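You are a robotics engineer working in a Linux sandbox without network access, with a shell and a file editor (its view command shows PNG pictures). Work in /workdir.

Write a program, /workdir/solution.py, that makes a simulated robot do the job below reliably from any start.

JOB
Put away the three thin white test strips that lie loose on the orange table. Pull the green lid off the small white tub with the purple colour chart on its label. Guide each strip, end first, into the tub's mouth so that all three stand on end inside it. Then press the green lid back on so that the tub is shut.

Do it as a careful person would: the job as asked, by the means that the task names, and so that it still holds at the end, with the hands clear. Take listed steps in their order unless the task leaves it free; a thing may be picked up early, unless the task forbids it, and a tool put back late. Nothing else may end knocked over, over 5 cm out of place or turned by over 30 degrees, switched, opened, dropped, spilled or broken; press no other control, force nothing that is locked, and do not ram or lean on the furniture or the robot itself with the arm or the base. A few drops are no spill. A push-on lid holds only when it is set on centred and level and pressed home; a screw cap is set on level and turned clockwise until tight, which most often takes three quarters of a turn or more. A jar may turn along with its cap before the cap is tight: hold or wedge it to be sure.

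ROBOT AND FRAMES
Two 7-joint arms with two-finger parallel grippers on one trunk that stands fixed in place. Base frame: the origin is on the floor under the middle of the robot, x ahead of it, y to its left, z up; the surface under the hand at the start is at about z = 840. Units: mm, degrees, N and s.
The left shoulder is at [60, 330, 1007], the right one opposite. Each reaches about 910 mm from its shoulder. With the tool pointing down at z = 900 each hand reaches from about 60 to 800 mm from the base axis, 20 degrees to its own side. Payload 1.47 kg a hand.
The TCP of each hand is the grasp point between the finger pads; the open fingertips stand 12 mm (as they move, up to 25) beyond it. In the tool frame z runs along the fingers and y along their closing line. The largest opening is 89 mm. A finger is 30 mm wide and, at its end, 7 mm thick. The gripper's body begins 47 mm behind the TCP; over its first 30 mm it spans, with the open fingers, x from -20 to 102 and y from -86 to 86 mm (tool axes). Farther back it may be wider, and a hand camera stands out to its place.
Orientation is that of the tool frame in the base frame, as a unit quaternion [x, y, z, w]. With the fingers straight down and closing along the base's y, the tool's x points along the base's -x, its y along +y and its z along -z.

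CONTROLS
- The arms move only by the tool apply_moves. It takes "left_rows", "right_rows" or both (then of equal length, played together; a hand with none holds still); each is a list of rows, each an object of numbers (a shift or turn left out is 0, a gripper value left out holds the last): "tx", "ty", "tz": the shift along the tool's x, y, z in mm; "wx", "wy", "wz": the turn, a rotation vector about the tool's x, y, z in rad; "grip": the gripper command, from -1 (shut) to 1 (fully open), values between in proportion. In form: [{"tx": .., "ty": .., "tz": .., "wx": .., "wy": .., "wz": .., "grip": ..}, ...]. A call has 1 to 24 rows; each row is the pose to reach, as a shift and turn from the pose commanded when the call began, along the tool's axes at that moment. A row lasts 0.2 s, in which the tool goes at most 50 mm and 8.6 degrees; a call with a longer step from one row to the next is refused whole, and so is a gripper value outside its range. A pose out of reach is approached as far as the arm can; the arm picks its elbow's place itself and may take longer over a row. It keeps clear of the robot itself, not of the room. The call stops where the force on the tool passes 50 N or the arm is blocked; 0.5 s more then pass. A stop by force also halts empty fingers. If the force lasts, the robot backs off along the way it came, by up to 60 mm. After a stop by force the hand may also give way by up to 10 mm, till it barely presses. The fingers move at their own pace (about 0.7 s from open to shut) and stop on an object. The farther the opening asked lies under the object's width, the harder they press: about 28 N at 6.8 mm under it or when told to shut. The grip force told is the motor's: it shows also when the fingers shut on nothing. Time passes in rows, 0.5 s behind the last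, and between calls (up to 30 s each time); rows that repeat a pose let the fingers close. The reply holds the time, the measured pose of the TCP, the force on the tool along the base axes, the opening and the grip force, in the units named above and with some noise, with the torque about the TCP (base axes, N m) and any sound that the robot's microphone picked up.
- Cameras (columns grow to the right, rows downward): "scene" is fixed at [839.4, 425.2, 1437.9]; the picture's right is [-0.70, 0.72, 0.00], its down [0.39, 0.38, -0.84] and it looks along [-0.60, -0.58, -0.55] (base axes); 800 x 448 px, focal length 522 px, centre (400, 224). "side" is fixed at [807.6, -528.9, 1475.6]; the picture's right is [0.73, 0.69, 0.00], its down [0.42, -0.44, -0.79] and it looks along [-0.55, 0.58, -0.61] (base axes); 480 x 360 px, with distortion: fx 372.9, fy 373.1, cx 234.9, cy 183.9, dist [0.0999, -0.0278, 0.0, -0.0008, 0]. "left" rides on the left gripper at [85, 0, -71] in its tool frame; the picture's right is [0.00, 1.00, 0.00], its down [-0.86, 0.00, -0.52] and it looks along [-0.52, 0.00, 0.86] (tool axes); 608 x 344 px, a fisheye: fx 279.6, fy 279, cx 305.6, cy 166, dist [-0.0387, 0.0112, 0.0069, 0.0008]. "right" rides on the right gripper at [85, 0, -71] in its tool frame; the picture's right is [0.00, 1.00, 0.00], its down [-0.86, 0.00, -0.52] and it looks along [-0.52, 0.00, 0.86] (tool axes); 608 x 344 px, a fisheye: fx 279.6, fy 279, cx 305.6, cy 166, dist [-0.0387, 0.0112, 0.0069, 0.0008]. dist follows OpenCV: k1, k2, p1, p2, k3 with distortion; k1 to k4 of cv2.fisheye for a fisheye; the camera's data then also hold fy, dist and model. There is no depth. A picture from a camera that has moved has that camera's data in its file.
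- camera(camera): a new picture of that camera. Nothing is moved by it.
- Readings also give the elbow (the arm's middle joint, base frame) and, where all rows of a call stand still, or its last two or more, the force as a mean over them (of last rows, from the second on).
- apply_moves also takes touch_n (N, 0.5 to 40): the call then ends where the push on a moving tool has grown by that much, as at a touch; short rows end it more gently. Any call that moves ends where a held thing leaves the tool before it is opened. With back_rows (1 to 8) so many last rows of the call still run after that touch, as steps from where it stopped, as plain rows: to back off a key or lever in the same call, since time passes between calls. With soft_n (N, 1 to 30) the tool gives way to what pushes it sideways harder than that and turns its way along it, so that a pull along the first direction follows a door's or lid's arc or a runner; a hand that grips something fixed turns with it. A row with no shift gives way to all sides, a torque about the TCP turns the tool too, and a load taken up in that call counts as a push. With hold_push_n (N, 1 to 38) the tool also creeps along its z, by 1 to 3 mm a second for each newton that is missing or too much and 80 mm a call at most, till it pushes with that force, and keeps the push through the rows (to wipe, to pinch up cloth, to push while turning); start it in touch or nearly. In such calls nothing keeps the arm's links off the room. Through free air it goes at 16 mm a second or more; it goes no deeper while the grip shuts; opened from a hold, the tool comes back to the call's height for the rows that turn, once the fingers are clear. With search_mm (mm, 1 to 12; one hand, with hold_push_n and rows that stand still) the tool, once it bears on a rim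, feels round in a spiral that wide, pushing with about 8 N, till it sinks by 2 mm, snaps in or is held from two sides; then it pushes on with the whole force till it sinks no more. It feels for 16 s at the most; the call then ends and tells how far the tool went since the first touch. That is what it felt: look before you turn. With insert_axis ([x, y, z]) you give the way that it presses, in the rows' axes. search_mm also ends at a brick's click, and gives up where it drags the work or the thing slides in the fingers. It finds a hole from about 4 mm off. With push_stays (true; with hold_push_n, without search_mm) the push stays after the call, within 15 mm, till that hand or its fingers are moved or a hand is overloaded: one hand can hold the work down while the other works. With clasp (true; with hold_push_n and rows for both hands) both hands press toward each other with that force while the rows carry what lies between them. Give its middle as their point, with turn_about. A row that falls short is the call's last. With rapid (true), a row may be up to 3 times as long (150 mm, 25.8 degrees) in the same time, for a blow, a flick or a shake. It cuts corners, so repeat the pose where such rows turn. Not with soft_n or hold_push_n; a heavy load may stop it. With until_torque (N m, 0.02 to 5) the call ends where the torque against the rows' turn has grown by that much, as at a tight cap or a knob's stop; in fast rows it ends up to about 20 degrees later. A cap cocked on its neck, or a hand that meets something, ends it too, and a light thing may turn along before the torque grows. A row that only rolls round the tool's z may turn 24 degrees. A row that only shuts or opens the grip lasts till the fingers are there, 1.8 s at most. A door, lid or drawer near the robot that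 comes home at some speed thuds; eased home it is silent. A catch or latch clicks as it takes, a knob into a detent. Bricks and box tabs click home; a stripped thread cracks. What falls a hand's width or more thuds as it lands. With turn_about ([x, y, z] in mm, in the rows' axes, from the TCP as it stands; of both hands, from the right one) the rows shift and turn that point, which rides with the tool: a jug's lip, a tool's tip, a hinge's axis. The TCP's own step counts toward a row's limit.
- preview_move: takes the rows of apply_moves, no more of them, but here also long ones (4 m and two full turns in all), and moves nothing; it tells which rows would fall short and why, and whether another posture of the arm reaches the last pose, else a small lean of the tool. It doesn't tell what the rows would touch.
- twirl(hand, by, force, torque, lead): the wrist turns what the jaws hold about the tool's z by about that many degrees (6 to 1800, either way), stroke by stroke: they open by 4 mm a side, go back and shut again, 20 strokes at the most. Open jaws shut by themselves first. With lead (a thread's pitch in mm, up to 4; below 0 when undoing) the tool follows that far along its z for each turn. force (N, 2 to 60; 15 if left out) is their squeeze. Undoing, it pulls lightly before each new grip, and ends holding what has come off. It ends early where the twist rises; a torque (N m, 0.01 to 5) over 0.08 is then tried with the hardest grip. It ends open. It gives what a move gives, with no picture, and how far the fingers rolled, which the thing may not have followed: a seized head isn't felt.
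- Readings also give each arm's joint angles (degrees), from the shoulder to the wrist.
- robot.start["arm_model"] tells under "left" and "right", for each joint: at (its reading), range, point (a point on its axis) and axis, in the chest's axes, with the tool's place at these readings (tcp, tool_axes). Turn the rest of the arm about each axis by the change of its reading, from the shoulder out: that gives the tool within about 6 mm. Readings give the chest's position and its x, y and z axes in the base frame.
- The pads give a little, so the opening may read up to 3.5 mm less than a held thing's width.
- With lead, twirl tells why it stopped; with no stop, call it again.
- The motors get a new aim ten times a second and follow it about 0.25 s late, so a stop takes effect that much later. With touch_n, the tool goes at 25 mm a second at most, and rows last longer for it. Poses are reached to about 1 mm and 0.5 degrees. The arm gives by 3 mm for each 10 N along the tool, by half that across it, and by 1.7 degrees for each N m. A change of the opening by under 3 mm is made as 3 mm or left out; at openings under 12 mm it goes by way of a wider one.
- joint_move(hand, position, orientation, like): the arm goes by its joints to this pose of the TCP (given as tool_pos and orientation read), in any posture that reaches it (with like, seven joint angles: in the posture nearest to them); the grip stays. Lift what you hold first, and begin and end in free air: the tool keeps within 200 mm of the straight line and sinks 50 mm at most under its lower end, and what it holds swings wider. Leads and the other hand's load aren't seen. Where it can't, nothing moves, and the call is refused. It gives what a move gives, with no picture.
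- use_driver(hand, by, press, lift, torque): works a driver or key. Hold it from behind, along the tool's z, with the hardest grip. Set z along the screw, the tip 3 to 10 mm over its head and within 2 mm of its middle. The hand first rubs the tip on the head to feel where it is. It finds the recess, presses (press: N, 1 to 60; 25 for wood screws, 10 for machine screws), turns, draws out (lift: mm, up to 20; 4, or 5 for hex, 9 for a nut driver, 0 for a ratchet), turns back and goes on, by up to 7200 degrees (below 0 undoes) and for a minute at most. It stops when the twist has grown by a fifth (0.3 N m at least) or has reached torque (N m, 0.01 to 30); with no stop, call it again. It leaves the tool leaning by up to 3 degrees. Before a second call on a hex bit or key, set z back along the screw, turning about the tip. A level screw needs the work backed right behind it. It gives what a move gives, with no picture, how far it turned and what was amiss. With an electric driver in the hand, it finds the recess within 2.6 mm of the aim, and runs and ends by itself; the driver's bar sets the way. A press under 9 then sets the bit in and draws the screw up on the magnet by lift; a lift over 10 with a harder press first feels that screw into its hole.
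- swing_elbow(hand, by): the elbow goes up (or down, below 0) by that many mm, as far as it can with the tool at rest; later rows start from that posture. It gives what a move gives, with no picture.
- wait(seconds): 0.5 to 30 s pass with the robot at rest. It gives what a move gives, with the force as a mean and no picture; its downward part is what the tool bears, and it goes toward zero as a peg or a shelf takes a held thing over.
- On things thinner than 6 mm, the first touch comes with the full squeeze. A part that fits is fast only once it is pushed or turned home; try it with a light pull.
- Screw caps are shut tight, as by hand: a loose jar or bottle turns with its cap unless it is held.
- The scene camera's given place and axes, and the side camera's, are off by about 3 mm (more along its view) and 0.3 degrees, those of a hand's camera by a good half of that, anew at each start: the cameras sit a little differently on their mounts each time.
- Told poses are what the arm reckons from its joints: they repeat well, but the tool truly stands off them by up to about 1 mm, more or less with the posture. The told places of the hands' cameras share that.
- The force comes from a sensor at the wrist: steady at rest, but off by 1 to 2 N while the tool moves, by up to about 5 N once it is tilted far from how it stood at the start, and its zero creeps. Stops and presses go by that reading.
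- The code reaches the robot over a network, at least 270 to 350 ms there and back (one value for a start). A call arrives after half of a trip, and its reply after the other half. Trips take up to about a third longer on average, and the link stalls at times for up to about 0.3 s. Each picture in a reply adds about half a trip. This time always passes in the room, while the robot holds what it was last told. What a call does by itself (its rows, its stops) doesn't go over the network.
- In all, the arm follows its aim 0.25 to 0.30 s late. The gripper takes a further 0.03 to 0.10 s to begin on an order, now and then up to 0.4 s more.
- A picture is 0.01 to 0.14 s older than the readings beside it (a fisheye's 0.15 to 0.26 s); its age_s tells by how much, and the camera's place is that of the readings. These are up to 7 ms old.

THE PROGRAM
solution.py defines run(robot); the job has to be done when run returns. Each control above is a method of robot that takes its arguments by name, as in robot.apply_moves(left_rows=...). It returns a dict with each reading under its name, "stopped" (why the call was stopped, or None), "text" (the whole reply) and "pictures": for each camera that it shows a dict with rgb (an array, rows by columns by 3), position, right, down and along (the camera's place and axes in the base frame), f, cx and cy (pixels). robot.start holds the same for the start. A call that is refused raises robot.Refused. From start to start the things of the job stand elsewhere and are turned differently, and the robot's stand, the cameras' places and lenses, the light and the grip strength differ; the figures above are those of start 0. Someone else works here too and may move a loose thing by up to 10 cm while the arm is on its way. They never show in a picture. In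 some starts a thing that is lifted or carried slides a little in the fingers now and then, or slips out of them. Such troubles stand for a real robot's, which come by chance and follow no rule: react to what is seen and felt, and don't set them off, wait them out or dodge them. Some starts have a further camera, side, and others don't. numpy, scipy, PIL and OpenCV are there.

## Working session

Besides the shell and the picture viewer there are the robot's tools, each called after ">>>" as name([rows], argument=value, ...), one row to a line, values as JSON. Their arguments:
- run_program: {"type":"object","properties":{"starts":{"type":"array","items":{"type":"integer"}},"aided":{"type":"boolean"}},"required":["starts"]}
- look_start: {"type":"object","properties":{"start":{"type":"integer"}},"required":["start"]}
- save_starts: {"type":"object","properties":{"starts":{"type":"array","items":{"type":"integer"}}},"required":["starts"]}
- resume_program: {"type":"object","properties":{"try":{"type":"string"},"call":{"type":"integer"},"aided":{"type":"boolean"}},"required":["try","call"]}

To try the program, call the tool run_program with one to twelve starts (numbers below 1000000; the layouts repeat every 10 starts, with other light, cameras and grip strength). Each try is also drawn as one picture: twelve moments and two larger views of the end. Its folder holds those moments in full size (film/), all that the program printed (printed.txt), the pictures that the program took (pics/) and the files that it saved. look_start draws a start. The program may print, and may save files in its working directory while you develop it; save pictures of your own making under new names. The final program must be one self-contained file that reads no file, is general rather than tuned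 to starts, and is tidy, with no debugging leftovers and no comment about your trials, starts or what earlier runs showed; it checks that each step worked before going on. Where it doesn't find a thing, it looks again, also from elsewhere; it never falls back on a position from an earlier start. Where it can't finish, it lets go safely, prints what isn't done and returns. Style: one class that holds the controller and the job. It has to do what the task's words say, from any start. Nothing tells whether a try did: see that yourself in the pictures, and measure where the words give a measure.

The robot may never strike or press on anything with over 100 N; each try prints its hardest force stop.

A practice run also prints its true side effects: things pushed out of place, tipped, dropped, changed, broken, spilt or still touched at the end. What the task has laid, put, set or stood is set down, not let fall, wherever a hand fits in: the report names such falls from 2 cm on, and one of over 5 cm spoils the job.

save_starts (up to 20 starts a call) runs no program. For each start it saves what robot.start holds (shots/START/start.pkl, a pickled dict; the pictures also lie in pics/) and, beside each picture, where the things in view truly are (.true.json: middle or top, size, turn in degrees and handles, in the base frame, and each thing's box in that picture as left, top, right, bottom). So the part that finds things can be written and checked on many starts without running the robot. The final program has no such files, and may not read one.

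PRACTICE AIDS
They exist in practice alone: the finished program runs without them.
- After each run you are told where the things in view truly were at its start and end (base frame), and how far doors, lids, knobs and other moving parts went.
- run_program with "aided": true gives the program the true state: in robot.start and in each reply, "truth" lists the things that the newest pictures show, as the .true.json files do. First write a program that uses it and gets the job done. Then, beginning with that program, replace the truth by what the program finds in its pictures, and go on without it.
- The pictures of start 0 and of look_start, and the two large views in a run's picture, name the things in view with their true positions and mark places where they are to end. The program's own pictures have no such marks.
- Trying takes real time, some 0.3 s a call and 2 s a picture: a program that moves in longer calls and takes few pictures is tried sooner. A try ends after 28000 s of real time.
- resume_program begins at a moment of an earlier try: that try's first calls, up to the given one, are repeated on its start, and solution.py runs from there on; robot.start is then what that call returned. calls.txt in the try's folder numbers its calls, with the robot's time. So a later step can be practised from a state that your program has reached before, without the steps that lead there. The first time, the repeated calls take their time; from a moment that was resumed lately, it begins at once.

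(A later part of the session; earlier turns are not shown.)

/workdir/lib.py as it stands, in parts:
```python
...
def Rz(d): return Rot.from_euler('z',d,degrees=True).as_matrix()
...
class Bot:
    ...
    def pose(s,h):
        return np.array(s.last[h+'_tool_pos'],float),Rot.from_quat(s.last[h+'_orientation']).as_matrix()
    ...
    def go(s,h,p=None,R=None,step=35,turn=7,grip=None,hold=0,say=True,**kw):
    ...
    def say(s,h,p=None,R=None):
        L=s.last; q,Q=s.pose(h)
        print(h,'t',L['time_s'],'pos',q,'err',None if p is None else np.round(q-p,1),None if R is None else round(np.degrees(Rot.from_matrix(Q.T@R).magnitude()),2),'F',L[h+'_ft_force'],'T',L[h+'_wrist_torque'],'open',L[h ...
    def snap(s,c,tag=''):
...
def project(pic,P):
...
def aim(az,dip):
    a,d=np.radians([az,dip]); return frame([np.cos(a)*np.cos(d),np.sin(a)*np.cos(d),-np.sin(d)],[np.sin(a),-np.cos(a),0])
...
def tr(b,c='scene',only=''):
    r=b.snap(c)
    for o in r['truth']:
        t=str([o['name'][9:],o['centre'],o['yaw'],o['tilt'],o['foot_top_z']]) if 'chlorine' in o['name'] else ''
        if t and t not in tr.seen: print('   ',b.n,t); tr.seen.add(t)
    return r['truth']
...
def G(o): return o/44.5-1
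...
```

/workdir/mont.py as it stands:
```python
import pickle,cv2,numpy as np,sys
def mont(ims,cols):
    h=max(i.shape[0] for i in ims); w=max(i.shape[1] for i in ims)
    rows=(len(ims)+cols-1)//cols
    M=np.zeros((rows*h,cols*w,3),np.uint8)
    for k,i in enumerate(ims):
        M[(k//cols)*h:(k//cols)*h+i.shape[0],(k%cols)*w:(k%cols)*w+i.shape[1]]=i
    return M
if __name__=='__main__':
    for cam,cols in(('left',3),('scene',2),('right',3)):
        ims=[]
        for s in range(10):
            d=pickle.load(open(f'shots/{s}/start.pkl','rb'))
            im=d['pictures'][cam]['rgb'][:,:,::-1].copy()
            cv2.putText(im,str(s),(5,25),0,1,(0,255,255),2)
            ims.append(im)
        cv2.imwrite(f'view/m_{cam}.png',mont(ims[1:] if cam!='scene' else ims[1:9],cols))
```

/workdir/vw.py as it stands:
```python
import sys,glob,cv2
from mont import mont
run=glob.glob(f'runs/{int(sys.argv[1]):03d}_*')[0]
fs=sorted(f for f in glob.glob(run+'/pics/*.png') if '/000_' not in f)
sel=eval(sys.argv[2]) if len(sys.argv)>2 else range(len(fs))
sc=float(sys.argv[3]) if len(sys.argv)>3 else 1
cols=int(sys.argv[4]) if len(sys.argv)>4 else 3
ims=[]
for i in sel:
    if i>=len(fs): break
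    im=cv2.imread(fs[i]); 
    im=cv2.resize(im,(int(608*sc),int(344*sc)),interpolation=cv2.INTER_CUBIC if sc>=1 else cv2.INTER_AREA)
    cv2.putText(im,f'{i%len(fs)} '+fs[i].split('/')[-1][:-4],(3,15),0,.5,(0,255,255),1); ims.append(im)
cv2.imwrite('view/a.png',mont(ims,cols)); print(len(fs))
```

```bash
cd /workdir; sed -e 's/ stop None//' -e 's/T \[[^]]*\]//' -e 's/\[\]//' runs/008_start0/printed.txt | cut -c1-135 | sed -n 4,66p;  python3 vw.py 8 '[1,2,3,5,6,7,8,11,12,13,14,26]' 0.8 4
```

```text
right t 8.9 pos [ 424.5  -31.9 1043.6] err [-0.3 -0.2 -0.4] 0.16 F [-0.5, 0.4, 0.9]  open 88.8 0.1 
right t 11.1 pos [424.7 -31.9 903.2] err [-0.1 -0.2 -0.8] 0.19 F [-0.6, 0.4, 0.6]  open 66.0 0.1 
right t 13.2 pos [431.3  38.5 893.7] err [ 0.4  0.5 -0.3] 0.22 F [-0.5, 0.7, 0.8]  open 66.0 0.1 
right t 15.1 pos [431.1  38.2 893.7] err None None F [-0.7, 0.6, 0.9]  open 40.9 27.4 
    3 ['strip tub', [432.0, 51.0, 884.0], -18.0, 0, [840.0, 928.0]]
    3 ['test strip', [464.0, 123.0, 842.0], -10.0, 90, [840.0, 845.0]]
    3 ['test strip', [484.0, -117.0, 842.0], 170.0, 90, [840.0, 845.0]]
    3 ['test strip', [504.0, -227.0, 842.0], -10.0, 90, [840.0, 845.0]]
    3 ['strip tub lid', [432.0, 51.0, 924.0], -18.0, 0, [918.0, 931.0]]
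left t 17.6 pos [427.9   5.9 999.8] err [-0.2 -0.3 -0.2] 0.42 F [0.1, 0.2, 0.1]  open 88.8 0.1 
left t 19.2 pos [431.8  51.5 989.4] err [-0.2  0.5 -0.6] 0.29 F [-0.4, -0.3, 0.1]  open 62.0 0.1 
every row is in reach
left t 21.8 pos [432.   51.1 940.2] err [ 0.   0.1 -0.8] 0.31 F [-0.1, 0.1, 0.2]  open 62.0 0.0 
left t 23.7 pos [431.6  51.  941.4] err None None F [-0.7, 0.3, 2.6]  open 46.5 27.7 
right t 23.7 pos [431.3  38.1 893.7] err None None F [0.5, 0.3, 1.1]  open 40.9 28.2 
left t 25.4 pos [431.8  51.1 942.4] err [-0.2  0.1 -1.6] 0.45 F [0.1, 0.3, -2.4]  open 46.5 27.9 
     holder [-0.4, 0.2, 3.4] [430.8, 37.9, 894.5]
left t 26.6 pos [431.5  51.8 944.4] err [-0.5  0.8 -2.6] 0.43 F [0.8, 0.8, -6.9]  open 46.5 27.5 
     holder [-1.4, 0.1, 7.6] [430.9, 38.7, 896.6]
left t 27.8 pos [432.6  51.5 946.1] err [ 0.6  0.5 -3.9] 0.52 F [0.7, 1.6, -10.2]  open 46.5 27.5 
     holder [-1.2, -0.7, 10.8] [431.9, 38.7, 898.5]
left t 29.9 pos [431.5  51.2 952.3] err [-0.5  0.2 -0.7] 0.31 F [0.1, 0.1, 0.1]  open 46.5 28.4 [('heard', 'pop')]
     holder [-0.6, 0.5, 1.2] [430.8, 38.3, 893.7]
left t 31.9 pos [432.   51.1 955.3] err [ 0.   0.1 -0.7] 0.31 F [0.2, 0.3, 0.1]  open 46.5 27.9 
     holder [-0.5, 0.6, 0.8] [430.9, 38.3, 893.7]
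left t 33.1 pos [431.8  51.4 959. ] err [-0.2  0.4  0. ] 0.31 F [0.0, -0.1, 0.2]  open 46.5 27.7 
     holder [-0.5, 0.6, 0.8] [430.9, 38.4, 893.7]
left t 34.3 pos [431.5  51.2 962.1] err [-0.5  0.2  0.1] 0.31 F [0.1, 0.1, 0.2]  open 46.5 27.9 
     holder [-0.5, 0.5, 0.7] [430.9, 38.3, 893.7]
left t 35.5 pos [432.2  51.  999.9] err [ 0.2  0.  -0.1] 0.31 F [0.0, -0.4, -0.2]  open 46.5 27.9 
    7 ['strip tub lid', [432.0, 51.0, 983.0], -18.0, 0, [976.0, 989.0]]
left t 38.5 pos [419.4 229.8 999.7] err [-0.6 -0.2 -0.3] 0.29 F [0.3, -0.2, 0.2]  open 46.5 27.7 
left t 40.2 pos [419.5 230.2 869.8] err [-0.5  0.2 -0.2] 0.31 F [0.4, 1.0, -0.2]  open 46.5 27.4 
left t 43.6 pos [419.9 230.2 863.8] err [-0.1  0.2  5.8] 0.37 F [0.1, 0.2, 0.3]  open 46.5 28.1 stop stopped in row 13 (left hand): the
left t 44.9 pos [419.8 230.2 863.7] err None None F [0.1, 0.1, 0.1]  open 64.0 0.1 
left t 46.3 pos [415.5 185.5 940.2] err [-0.6  0.3  0.2] 0.31 F [0.1, 0.1, -0.2]  open 64.0 0.2 
    9 ['strip tub lid', [420.0, 230.0, 846.0], -18.0, 0, [840.0, 853.0]]
right t 48.1 pos [430.9  38.3 893.7] err None None F [-0.5, 0.6, 1.0]  open 65.7 0.1 
right t 49.5 pos [424.1 -32.  904. ] err [-0.7 -0.3  0. ] 0.06 F [-0.7, 0.8, 1.0]  open 65.7 0.1 
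right t 51.6 pos [ 423.8  -30.9 1093.9] err [-1.   0.8 -0.1] 0.23 F [-0.4, 0.5, 1.0]  open 65.7 0.0 
left t 53.8 pos [ 419.9  230.1 1099.6] err [-0.1  0.1 -0.4] 0.29 F [0.3, 0.1, -0.1]  open 64.0 0.1 
like [ 39. -31.   0. 134.   0.  78. 149.]
left t 55.8 pos [ 309.5  130.1 1040.1] err [-0.5  0.1  0.1] 0.23 F [0.1, -0.2, 0.4]  open 64.0 0.1 
like [ 30.   4.   0. 100.   0.  76. -50.]
right t 58.6 pos [ 490.9  -76.8 1039.6] err [-0.1  0.3 -0.4] 0.32 F [-0.3, 0.0, -0.1]  open 65.7 0.2 
right t 68.1 pos [491.  -77.3 865. ] err None None F [-0.2, -0.1, 0.1]  open 0.3 22.4 
right t 73.8 pos [ 418.4  -58.5 1027.8] err [-0.  -0.1 -0.2] 0.15 F [-0.6, 0.6, 0.6]  open 0.3 22.8 
right t 76.0 pos [ 427.9   53.3 1027.7] err [-0.3  0.1 -0.3] 0.13 F [-0.6, 0.5, 0.6]  open 0.3 23.0 
    13 ['test strip', [428.0, 63.0, 983.0], 85.0, 160, [946.0, 1019.0]]
right t 79.1 pos [428.   46.6 982.8] err [ 0.3 -0.6 -0.2] 0.17 F [-0.7, 0.4, 0.9]  open 0.3 23.5 
right t 82.1 pos [426.9  41.4 942.7] err [-0.2  0.2 -0.3] 0.17 F [-0.5, 0.5, 0.6]  open 0.3 23.2 
    14 ['test strip', [428.0, 51.0, 898.0], 85.0, 160, [861.0, 934.0]]
right t 84.4 pos [427.   41.5 942.8] err None None F [-0.5, 0.5, 1.0]  open 7.9 0.0 
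    16 ['strip tub', [431.0, 51.0, 884.0], -18.0, 1, [840.0, 929.0]]
    16 ['test strip', [433.0, 53.0, 878.0], 50.0, 163, [841.0, 915.0]]
right t 87.1 pos [ 427.1   41.  1093.2] err [-0.  -0.2  0.2] 0.15 F [-0.7, 0.5, 0.7]  open 7.9 0.1 
    18 ['strip tub', [431.0, 51.0, 884.0], -18.0, 0, [840.0, 928.0]]
    18 ['test strip', [432.0, 51.0, 878.0], 50.0, 162, [840.0, 915.0]]
like [ 18.  -1.   0. 106.   0.  75. -62.]
right t 90.3 pos [ 511.  -187.2 1040.2] err [-0.  -0.1  0.2] 0.32 F [-0.4, 0.1, 0.1]  open 7.9 0.1 
right t 99.8 pos [ 511.2 -187.1  865.2] err None None F [-0.4, -0.1, 0.2]  open 0.3 23.6 
right t 105.4 pos [ 426.5  -59.  1028.3] err [0.1 0.1 0.3] 0.1 F [-0.3, 0.7, 1.0]  open 0.3 23.6 
right t 107.5 pos [ 436.4   52.3 1027.5] err [ 0.3 -0.2 -0.5] 0.13 F [-0.5, 0.3, 0.8]  open 0.3 23.6 
28
```

View /workdir/view/a.png

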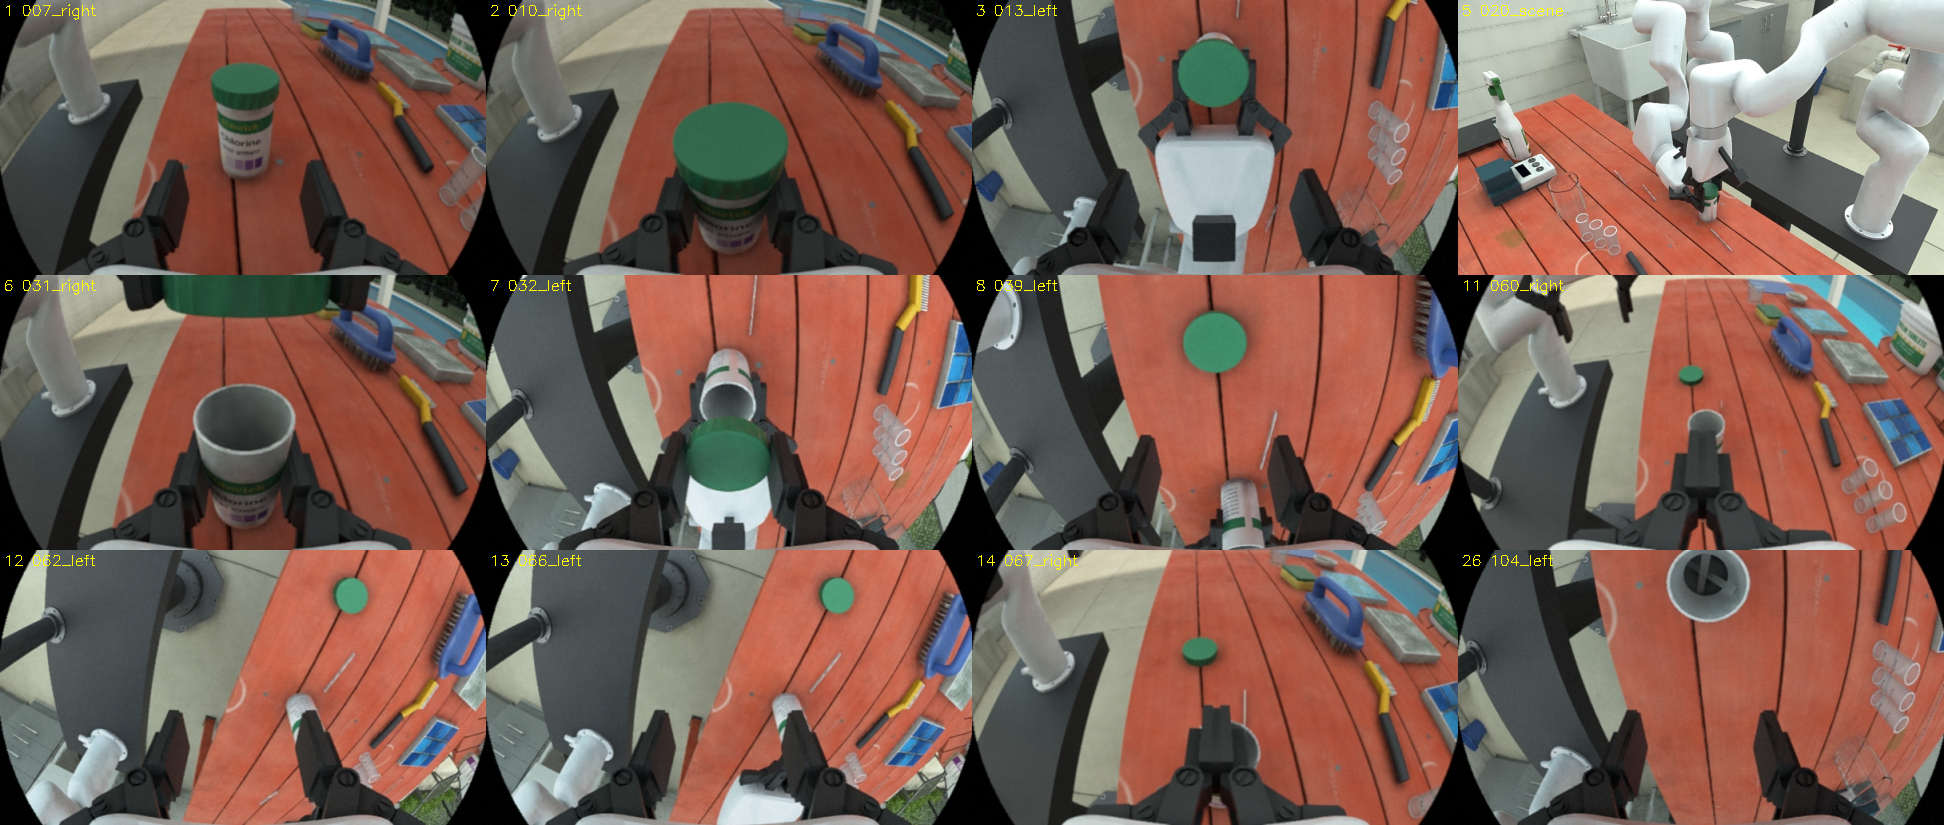

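```bash
cd /workdir; tail -8 runs/008_start0/calls.txt; cat > exp7.py <<'E'
def run(robot):
    print(list(robot.start)[-6:])
    b=Bot(robot); T=np.array([436,52,840.]); Z=np.array([0,0,1.]); S=np.array([420,230,840.])
    L=aim(0,90)
    b.go('left',S+200*Z,L,grip=G(64),say=False); b.go('left',S+60*Z,L,say=False); b.go('left',S+24.5*Z,L,step=8); b.go('left',grip=-1)
    b.go('left',S+130*Z,L,say=False); tr(b,'left')
    for off in (5,3.5,2.5,1.5,0):
        P=T+[off,0,0]; print('off',off)
        b.go('left',P+130*Z,L,say=False); b.go('left',P+116*Z,L,say=False)
        b.go('left',P+100*Z,L,step=.7,touch_n=4); t=tr(b,'right')
        T[:2]=[o for o in t if o['name'].endswith('tub')][0]['centre'][:2]
        if b.pose('left')[0][2]<840+110: break
        b.go('left',P+130*Z,L,step=5,say=False)
    for z in (104,102,100,98,96,94):
        b.go('left',P+z*Z,L,step=1)
    tr(b,'right')
    b.go('left',P+102*Z,L,step=2); b.go('left',P+108*Z,L,step=2); tr(b,'right'); b.go('left',P+102*Z,L,step=2); b.go('left',grip=G(64)); b.go('left',P+160*Z,L)
E
sed -i "s/,'T',L\[h+'_wrist_torque'\]//; s/'stop',L\['stopped'\]/(L['stopped'] or '')[:20]/" lib.py; cat lib.py exp7.py > solution.py
```

```text
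80 119.1 s camera
81 121.3 s apply_moves
82 123.3 s apply_moves
83 124.7 s apply_moves
84 125.0 s camera
85 126.6 s apply_moves
86 126.9 s camera
87 128.8 s apply_moves
```

>>> resume_program(try="008_start0", call=81, aided=true)

```text
start 0: the program ran to its end; ended at 191 s after 45 calls; force stops 0; side effects: none; picture: runs/009_start0/film.png
truly, at the start (base frame, mm): chlorine strip tub middle [432.0, 51.0, 884.0], turned -18.0 degrees; chlorine test strip middle [464.0, 123.0, 842.0], turned -10.0 degrees; chlorine test strip middle [484.0, -117.0, 842.0], turned 170.0 degrees; chlorine test strip middle [504.0, -227.0, 842.0], turned -10.0 degrees; chlorine strip tub lid middle [432.0, 51.0, 924.0], turned -18.0 degrees; scrubbing brush middle [650.0, 283.0, 882.0], turned -86.0 degrees; grout brush middle [664.0, 98.0, 848.0], turned -90.0 degrees
truly, at the end (base frame, mm): chlorine strip tub middle [438.0, 52.0, 884.0], turned -17.0 degrees; chlorine test strip middle [464.0, 123.0, 842.0], turned -10.0 degrees; chlorine test strip middle [439.0, 53.0, 878.0], turned 56.0 degrees; chlorine test strip middle [434.0, 52.0, 878.0], turned 170.0 degrees; chlorine strip tub lid middle [437.0, 52.0, 925.0], turned -21.0 degrees; sample cell middle [650.0, -30.0, 872.0], turned -90.0 degrees; grout brush middle [664.0, 98.0, 848.0], turned -90.0 degrees; sample cell middle [662.0, -68.0, 872.0], turned -90.0 degrees; sample cell middle [674.0, -106.0, 872.0], turned -90.0 degrees; scrubbing brush middle [650.0, 283.0, 882.0], turned -86.0 degrees; lab beaker middle [660.0, -210.0, 887.0], turned -90.0 degrees; power key middle [660.0, -382.0, 878.0], slid to -0.0 (shut 0.0, open 2.0); zero key middle [660.0, -410.0, 878.0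], slid to -0.0 (shut 0.0, open 2.0); tile sample middle [850.0, 50.0, 849.0], turned -88.0 degrees; biofilm spray trigger middle [660.0, -523.0, 1065.0], turned to -0.0 degrees (shut 0.0, open 20.0)
truly, parts that move: power key slides from 0 (shut) to 2 (open) mm: -0 at the start, -0 to -0 on the way, -0 at the end; zero key slides from 0 (shut) to 2 (open) mm: -0 at the start, -0 to -0 on the way, -0 at the end; read key slides from 0 (shut) to 2 (open) mm: -0 at the start, -0 to -0 on the way, -0 at the end; meter hood turns from 0 (shut) to 105 (open) degrees: -0 at the start, -0 to -0 on the way, -0 at the end; biofilm spray trigger turns from 0 (shut) to 20 (open) degrees: -0 at the start, -0 to -0 on the way, -0 at the end
 27.1 stopped in row 9 (le []
    3 ['strip tub lid', [440.0, 52.0, 935.0], -18.0, 0, [928.0, 941.0]]
off 2.5
left t 152.3 pos [438.5  52.1 952.4] err [ 0.   0.1 12.4] 0.0 F [0.3, 0.1, 0.8] open 47.5 27.6 stopped in row 10 (l []
    4 ['strip tub lid', [439.0, 52.0, 935.0], -18.0, 0, [928.0, 941.0]]
off 1.5
left t 159.1 pos [437.1  52.1 952.3] err [-0.4  0.1 12.3] 0.0 F [0.1, 0.1, 0.4] open 47.5 27.8 stopped in row 9 (le []
    5 ['strip tub', [436.0, 51.0, 884.0], -19.0, 0, [840.0, 928.0]]
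    5 ['test strip', [437.0, 53.0, 878.0], 56.0, 162, [840.0, 915.0]]
    5 ['strip tub lid', [437.0, 52.0, 935.0], -18.0, 0, [928.0, 941.0]]
off 0
left t 165.9 pos [435.6  51.  952.2] err [-0.4  0.  12.2] 0.11 F [0.1, 0.0, 0.6] open 47.5 28.1 stopped in row 9 (le []
    6 ['strip tub lid', [436.0, 51.0, 934.0], -18.0, 0, [928.0, 941.0]]
left t 175.0 pos [437.3  50.8 952. ] err [ 1.3 -0.2  8. ] 0.32 F [-1.6, 1.8, 13.0] open 47.5 28.0  []
left t 176.4 pos [437.5  50.3 951.9] err [ 1.5 -0.7  9.9] 0.53 F [-0.4, 1.7, 15.4] open 47.5 27.6  []
left t 177.9 pos [438.2  49.6 951.7] err [ 2.2 -1.4 11.7] 0.53 F [-1.7, 2.6, 19.2] open 47.5 27.6  []
left t 179.3 pos [439.3  49.6 949.1] err [ 3.3 -1.4 11.1] 0.81 F [-1.0, 1.6, 17.9] open 47.9 27.5  []
left t 180.7 pos [438.9  49.2 948.8] err [ 2.9 -1.8 12.8] 0.93 F [-0.5, 1.1, 18.6] open 47.9 27.7  []
left t 182.2 pos [438.2  49.5 943.7] err [ 2.2 -1.5  9.7] 0.7 F [0.2, 0.8, 13.9] open 48.5 27.9  []
    7 ['strip tub', [439.0, 50.0, 884.0], -18.0, 1, [839.0, 929.0]]
    7 ['test strip', [440.0, 52.0, 878.0], 57.0, 162, [840.0, 915.0]]
    7 ['test strip', [436.0, 50.0, 878.0], 164.0, 162, [841.0, 915.0]]
    7 ['strip tub lid', [440.0, 49.0, 930.0], -20.0, 11, [919.0, 942.0]]
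left t 184.4 pos [435.9  51.3 942.1] err [-0.1  0.3  0.1] 0.0 F [0.3, -0.2, 1.1] open 48.5 27.4  []
left t 186.1 pos [435.9  51.9 947.7] err [-0.1  0.9 -0.3] 0.0 F [-0.1, 0.0, -0.2] open 48.5 27.9  []
    8 ['strip tub', [438.0, 52.0, 884.0], -17.0, 0, [840.0, 928.0]]
    8 ['test strip', [439.0, 53.0, 878.0], 56.0, 163, [840.0, 915.0]]
    8 ['test strip', [435.0, 52.0, 878.0], 170.0, 164, [841.0, 915.0]]
    8 ['strip tub lid', [437.0, 51.0, 934.0], -20.0, 11, [923.0, 946.0]]
left t 188.1 pos [435.7  51.5 942.5] err [-0.3  0.5  0.5] 0.0 F [0.2, 0.0, -0.2] open 48.5 27.5  []
left t 189.4 pos [435.6  51.4 942.5] err None None F [0.0, 0.1, -0.1] open 64.0 0.3  []
left t 190.6 pos [435.2  51.4 999.5] err [-0.8  0.4 -0.5] 0.0 F [-0.2, -0.1, -0.5] open 64.0 0.0  []
```

```bash
cd /workdir; head -1 runs/009_start0/printed.txt; cat > exp7.py <<'E'
def run(robot):
    b=Bot(robot); T=np.array([436,52,840.]); Z=np.array([0,0,1.]); S=np.array([420,230,840.])
    az=85; d=Rz(az)[:,0]; H=aim(az,10); L=aim(az,90); ph=T+54*Z-13*d
    q=dict(say=False)
    b.go('left',S+200*Z,L,grip=G(64),**q); b.go('left',S+60*Z,L,**q); b.go('left',S+24.5*Z,L,step=8,**q); b.go('left',grip=-1)
    b.go('left',S+130*Z,L,**q)
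    b.go('right',ph-70*d+100*Z,H,grip=G(66),**q);b.go('right',ph-70*d+10*Z,H,**q); b.go('right',ph,H,step=20,**q); b.go('right',grip=-1)
    for off in ([0,0],[1,0],[0,1.5],[-2.5,0],[2,-3]):
        P=T+[*off,0]; print('off',off)
        b.go('left',P+130*Z,L,**q); b.go('left',P+115*Z,L,step=8,**q); tr(b,'right')
        r=b.go('left',hold=3,hold_push_n=8,search_mm=6); print([(k,v) for k,v in r.items() if not k.startswith(('left_','right_','chest','text','truth','pic','time','left joints'))]); tr(b,'right')
        b.go('left',b.cmd['left'][0]+25*Z,L,step=2)
    b.go('left',T+115*Z,L,step=8,**q)
    b.go('left',hold=3,hold_push_n=8,search_mm=6)
    b.go('left',grip=G(64)); b.go('left',T+130*Z,L,**q); b.go('left',grip=G(10),**q); tr(b,'right')
    b.go('left',T+110*Z,L,step=1,touch_n=3)
    for f in (8,14,20,30,38):
        b.go('left',hold=8,hold_push_n=f)
    b.go('left',T+135*Z,L,step=5); tr(b,'right')
E
cat lib.py exp7.py > solution.py
```

```text
["right joints allow a turn about the tool's z of", 'chest position', 'chest axes', 'truth', 'pictures', 'arm_model']
```

>>> resume_program(try="008_start0", call=81, aided=true)

```text
start 0: the program ran to its end; ended at 271 s after 53 calls; force stops 0; side effects: strip tub is still touched; strip tub/cap is still touched; picture: runs/010_start0/film.png
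truly, at the start (base frame, mm): chlorine strip tub middle [432.0, 51.0, 884.0], turned -18.0 degrees; chlorine test strip middle [464.0, 123.0, 842.0], turned -10.0 degrees; chlorine test strip middle [484.0, -117.0, 842.0], turned 170.0 degrees; chlorine test strip middle [504.0, -227.0, 842.0], turned -10.0 degrees; chlorine strip tub lid middle [432.0, 51.0, 924.0], turned -18.0 degrees; scrubbing brush middle [650.0, 283.0, 882.0], turned -86.0 degrees; grout brush middle [664.0, 98.0, 848.0], turned -90.0 degrees
truly, at the end (base frame, mm): chlorine strip tub middle [435.0, 53.0, 884.0], turned -19.0 degrees; chlorine test strip middle [464.0, 123.0, 842.0], turned -10.0 degrees; chlorine strip tub lid middle [435.0, 53.0, 924.0], turned -15.0 degrees; sample cell middle [650.0, -30.0, 872.0], turned -90.0 degrees; grout brush middle [664.0, 98.0, 848.0], turned -90.0 degrees; sample cell middle [662.0, -68.0, 872.0], turned -90.0 degrees; sample cell middle [674.0, -106.0, 872.0], turned -90.0 degrees; scrubbing brush middle [650.0, 283.0, 882.0], turned -86.0 degrees; lab beaker middle [660.0, -210.0, 887.0], turned -90.0 degrees; tile sample middle [850.0, 50.0, 849.0], turned -88.0 degrees
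truly, parts that move: power key slides from 0 (shut) to 2 (open) mm: -0 at the start, -0 to -0 on the way, -0 at the end; zero key slides from 0 (shut) to 2 (open) mm: -0 at the start, -0 to -0 on the way, -0 at the end; biofilm spray trigger turns from 0 (shut) to 20 (open) degrees: -0 at the start, -0 to -0 on the way, -0 at the end
5.0, 51.0, 884.0], -19.0, 0, [840.0, 928.0]]
    6 ['strip tub lid', [435.0, 51.0, 926.0], -18.0, 0, [919.0, 932.0]]
left t 187.7 pos [435.2  51.  968.4] err [ 0.6  0.1 -0.7] 0.26 F [0.1, 0.1, -0.2] open 46.5 27.6  []
off [-2.5, 0]
    7 ['strip tub lid', [434.0, 52.0, 936.0], -18.0, 0, [930.0, 943.0]]
left t 208.4 pos [439.6  50.1 943.8] err None None F [-5.9, 2.1, 8.6] open 46.5 28.1  []
[('stopped', None), ('the left tool went since the first touch', [4.6, -1.4, 0.0])]
    8 ['strip tub', [439.0, 50.0, 884.0], -20.0, 0, [840.0, 928.0]]
    8 ['strip tub lid', [440.0, 50.0, 925.0], -19.0, 0, [919.0, 932.0]]
left t 212.2 pos [441.   50.8 964.3] err [ 1.4  0.7 -4.5] 0.5 F [-0.3, -0.1, -0.1] open 46.5 27.2  []
off [2, -3]
    9 ['strip tub lid', [439.0, 49.0, 935.0], -18.0, 0, [928.0, 941.0]]
left t 224.2 pos [435.7  52.6 944. ] err None None F [-1.4, 0.0, 1.5] open 46.5 28.2 stopped in row 4 (le []
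[('stopped', 'stopped in row 4 (left hand): it sank and bears again, or is held from two sides; the commanded pose is now the measured one'), ('the left tool went since the first touch', [-3.5, 3.0, -8.8]), ('stopped in row 4 (left hand)', 'it sank and bears again, or is held from two sides; the commanded pose is now the measured one')]
    10 ['strip tub lid', [436.0, 52.0, 926.0], -18.0, 1, [919.0, 933.0]]
left t 228.1 pos [435.8  52.4 969.2] err [ 0.1 -0.2  0.2] 0.41 F [-0.1, 0.1, -0.1] open 46.5 27.8  []
left t 247.4 pos [440.1  48.8 943.6] err None None F [-5.1, 4.1, 8.9] open 46.5 28.0  []
left t 249.4 pos [439.5  48.9 943.8] err None None F [-0.1, 0.1, -0.1] open 64.0 0.1  []
    11 ['strip tub lid', [436.0, 51.0, 926.0], -15.0, 0, [919.0, 932.0]]
left t 255.8 pos [436.5  50.9 956.6] err [ 0.5 -1.1  6.6] 0.53 F [-0.2, 0.2, 0.8] open 9.9 0.1 stopped in row 13 (l []
left t 258.4 pos [436.6  50.8 956.2] err None None F [-1.4, 0.9, 7.8] open 9.9 0.5  []
left t 261.0 pos [437.5  50.5 955.9] err None None F [-3.8, 2.8, 14.5] open 10.6 0.9  []
left t 263.7 pos [437.8  50.2 955.6] err None None F [-4.5, 3.0, 20.4] open 10.9 1.6  []
left t 266.3 pos [438.7  49.5 954.7] err None None F [-7.0, 4.5, 31.0] open 10.6 0.8  [('heard', 'snap')]
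left t 268.9 pos [439.   49.  954.4] err None None F [-8.2, 5.3, 37.2] open 10.9 0.6  []
left t 270.8 pos [434.5  52.2 955.2] err [ -1.5   0.2 -19.8] 0.48 F [1.8, -2.4, 5.0] open 9.9 0.0  []
    12 ['strip tub', [435.0, 53.0, 884.0], -19.0, 0, [840.0, 928.0]]
    12 ['strip tub lid', [435.0, 53.0, 924.0], -15.0, 0, [918.0, 931.0]]
```

```bash
cd /workdir; grep -v 'test strip' runs/010_start0/printed.txt | cut -c1-260 | head -36
```

```text
left t 128.5 pos [419.5 230.6 865.1] err None None F [0.3, 0.0, 0.2] open 46.5 27.6  []
right t 137.2 pos [434.8  38.2 893.5] err None None F [-0.4, 0.2, 0.8] open 40.3 27.9  []
off [0, 0]
    1 ['strip tub', [436.0, 52.0, 884.0], -19.0, 0, [840.0, 928.0]]
    1 ['strip tub lid', [436.0, 52.0, 936.0], -18.0, 0, [929.0, 943.0]]
left t 159.0 pos [436.3  54.6 943.7] err None None F [-0.5, -2.4, 7.3] open 46.5 28.2  []
[('stopped', None), ('the left tool went since the first touch', [0.1, 2.8, 0.0])]
    2 ['strip tub', [436.0, 54.0, 884.0], -19.0, 0, [840.0, 928.0]]
    2 ['strip tub lid', [437.0, 54.0, 925.0], -19.0, 0, [919.0, 932.0]]
left t 162.9 pos [435.9  57.1 964.2] err [-0.4  2.5 -4.5] 0.4 F [0.0, -0.1, -0.2] open 46.5 28.8  []
off [1, 0]
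    3 ['strip tub lid', [437.0, 54.0, 934.0], -18.0, 0, [928.0, 941.0]]
left t 171.6 pos [434.8  51.6 944.1] err None None F [0.6, 0.6, 1.4] open 46.5 27.9 stopped in row 4 (le []
[('stopped', 'stopped in row 4 (left hand): it sank and bears again, or is held from two sides; the commanded pose is now the measured one'), ('the left tool went since the first touch', [-2.3, -2.7, -8.7]), ('stopped in row 4 (left hand)', 'it sank and bears 
    4 ['strip tub lid', [435.0, 51.0, 926.0], -18.0, 1, [919.0, 933.0]]
left t 175.5 pos [435.1  51.7 968.8] err [ 0.3  0.1 -0.3] 0.19 F [-0.1, 0.1, -0.2] open 46.5 27.7  []
off [0, 1.5]
    5 ['strip tub lid', [436.0, 53.0, 936.0], -18.0, 0, [929.0, 943.0]]
left t 183.8 pos [434.6  50.9 944.1] err None None F [0.8, 0.9, 1.2] open 46.5 27.8 stopped in row 4 (le []
[('stopped', 'stopped in row 4 (left hand): it sank and bears again, or is held from two sides; the commanded pose is now the measured one'), ('the left tool went since the first touch', [-1.8, -2.1, -8.7]), ('stopped in row 4 (left hand)', 'it sank and bears 
    6 ['strip tub', [435.0, 51.0, 884.0], -19.0, 0, [840.0, 928.0]]
    6 ['strip tub lid', [435.0, 51.0, 926.0], -18.0, 0, [919.0, 932.0]]
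left t 187.7 pos [435.2  51.  968.4] err [ 0.6  0.1 -0.7] 0.26 F [0.1, 0.1, -0.2] open 46.5 27.6  []
off [-2.5, 0]
    7 ['strip tub lid', [434.0, 52.0, 936.0], -18.0, 0, [930.0, 943.0]]
left t 208.4 pos [439.6  50.1 943.8] err None None F [-5.9, 2.1, 8.6] open 46.5 28.1  []
[('stopped', None), ('the left tool went since the first touch', [4.6, -1.4, 0.0])]
    8 ['strip tub', [439.0, 50.0, 884.0], -20.0, 0, [840.0, 928.0]]
    8 ['strip tub lid', [440.0, 50.0, 925.0], -19.0, 0, [919.0, 932.0]]
left t 212.2 pos [441.   50.8 964.3] err [ 1.4  0.7 -4.5] 0.5 F [-0.3, -0.1, -0.1] open 46.5 27.2  []
off [2, -3]
    9 ['strip tub lid', [439.0, 49.0, 935.0], -18.0, 0, [928.0, 941.0]]
left t 224.2 pos [435.7  52.6 944. ] err None None F [-1.4, 0.0, 1.5] open 46.5 28.2 stopped in row 4 (le []
[('stopped', 'stopped in row 4 (left hand): it sank and bears again, or is held from two sides; the commanded pose is now the measured one'), ('the left tool went since the first touch', [-3.5, 3.0, -8.8]), ('stopped in row 4 (left hand)', 'it sank and bears a
    10 ['strip tub lid', [436.0, 52.0, 926.0], -18.0, 1, [919.0, 933.0]]
left t 228.1 pos [435.8  52.4 969.2] err [ 0.1 -0.2  0.2] 0.41 F [-0.1, 0.1, -0.1] open 46.5 27.8  []
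```

```bash
cd /workdir; cat > t.py <<'E'
from lib import *
from mont import mont
np.set_printoptions(precision=2,suppress=True,linewidth=170)
def sample(im,uv):
    uv=uv.astype(np.float32); return cv2.remap(im,uv[...,0],uv[...,1],cv2.INTER_LINEAR)
E=[((15,50.4,4),(15,50.4,8),(0,1,0)),((-10,45,12),(10,45,12),(0,0,1)),((-15,44.4,-18),(-15,44.4,6),(-1,0,0)),((14.2,46.5,11.2),(14.2,49.5,11.2),(.7,0,.7))]
ims=[];D=[]
for s in range(20):
  d=pickle.load(open(f'shots/{s}/start.pkl','rb'))
  for h in('left','right'):
    pic=d['pictures'][h]; p=np.array(d[h+'_tool_pos']); R=Rot.from_quat(d[h+'_orientation']).as_matrix()
    c=dict(pic,position=R.T@(pic['position']-p),**{k:R.T@pic[k] for k in('right','down','along')})
    g=pic['rgb'].max(2).astype(np.float32); im=cv2.resize(pic['rgb'][:,:,::-1],None,fx=3,fy=3,interpolation=cv2.INTER_CUBIC); out=[]
    for sg in(1,-1):
      for a,b,n in E:
        m=np.array([1,sg,1]); P=np.linspace(a,b,9)*m; t=np.arange(-6,6.01,.1)
        pr=np.median(sample(np.minimum(g,130),project(c,P[:,None]+t[:,None]*(np.array(n)*m))-.5),0)
        gr=cv2.GaussianBlur(np.gradient(pr)[None],(0,0),4)[0]; out.append(t[np.argmax(gr)])
        for u in project(c,P): cv2.circle(im,tuple((u*3).astype(int)),1,(0,255,255),-1)
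    D.append(out)
    if s<7: print(s,h[0],c['position'],c['along'],c['f'],c['cx'],c['cy'],np.array(out))
    if s<2: ims.append(im[570:990,420:1440])
print(np.median(D,0),np.std(D,0))
cv2.imwrite('view/a.png',mont(ims,2))
E
python3 t.py
```

```text
0 l [ 85.34   1.14 -70.63] [-0.52 -0.    0.86] 279.6 305.6 166.0 [ 0.5  1.3  0.1 -0.3  0.4 -0.   0.1 -0.4]
0 r [ 83.9    0.24 -70.5 ] [-0.52 -0.    0.86] 279.6 305.6 166.0 [ 0.5 -1.7 -0.  -1.   0.2  1.4  0.9 -1.2]
1 l [ 84.84  -0.66 -70.53] [-0.52  0.    0.86] 279.6 305.6 166.0 [-0.3  6.   2.5  1.9  3.5 -1.7 -6.   1.8]
1 r [ 86.3   0.2 -70.4] [-0.52  0.    0.86] 279.6 305.6 166.0 [ 5.6 -3.2 -6.   2.4 -0.5  6.   3.2  3.4]
2 l [ 83.84  -0.46 -70.83] [-0.52  0.    0.86] 279.6 305.6 166.0 [ 0.5 -2.4  0.7 -2.4  0.1 -1.7  1.1 -2.2]
2 r [ 86.06  -0.9  -70.87] [-0.52  0.    0.86] 279.6 305.6 166.0 [ 1.   0.6  0.8  0.1  1.7 -0.8 -1.6 -0. ]
3 l [ 85.84   0.04 -70.63] [-0.52 -0.    0.86] 279.6 305.6 166.0 [ 2.1 -0.6 -1.3  0.6  3.  -2.7 -2.9  0.2]
3 r [ 84.6    0.71 -70.6 ] [-0.52  0.    0.86] 279.6 305.6 166.0 [ 1.7 -2.4 -1.7 -1.1  0.5  4.4  1.1 -0.9]
4 l [ 84.5  -1.  -70.5] [-0.52  0.    0.86] 279.6 305.6 166.0 [-0.3  2.4  3.1 -0.2  2.3 -2.7 -3.2 -0.2]
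4 r [ 86.6    0.06 -70.6 ] [-0.52  0.    0.85] 279.6 305.6 166.0 [ 4.1 -2.  -6.   2.7 -0.7 -5.3  5.4  4.8]
5 l [ 85.4   1.  -70.7] [-0.52  0.    0.86] 279.6 305.6 166.0 [ 5.4 -5.1 -6.   0.1  0.3  2.9  1.7  1.1]
5 r [ 83.7   0.1 -70.7] [-0.52  0.    0.86] 279.6 305.6 166.0 [ 0.7 -0.8  0.8 -1.1  3.2 -4.4 -4.  -1.3]
6 l [ 84.5  -0.8 -70.5] [-0.52 -0.    0.86] 279.6 305.6 166.0 [-1.   6.   3.7  1.   2.4 -1.2 -4.3  1.1]
6 r [ 86.16   0.1  -70.47] [-0.52 -0.    0.86] 279.6 305.6 166.0 [ 3.  -1.5 -3.   3.2  3.8 -2.3 -4.5  1. ]
[ 1.3  -0.8  -0.7   0.2   1.1  -0.55  0.2   0.25] [2.1  2.96 3.28 1.31 1.92 3.26 3.35 1.34]
```

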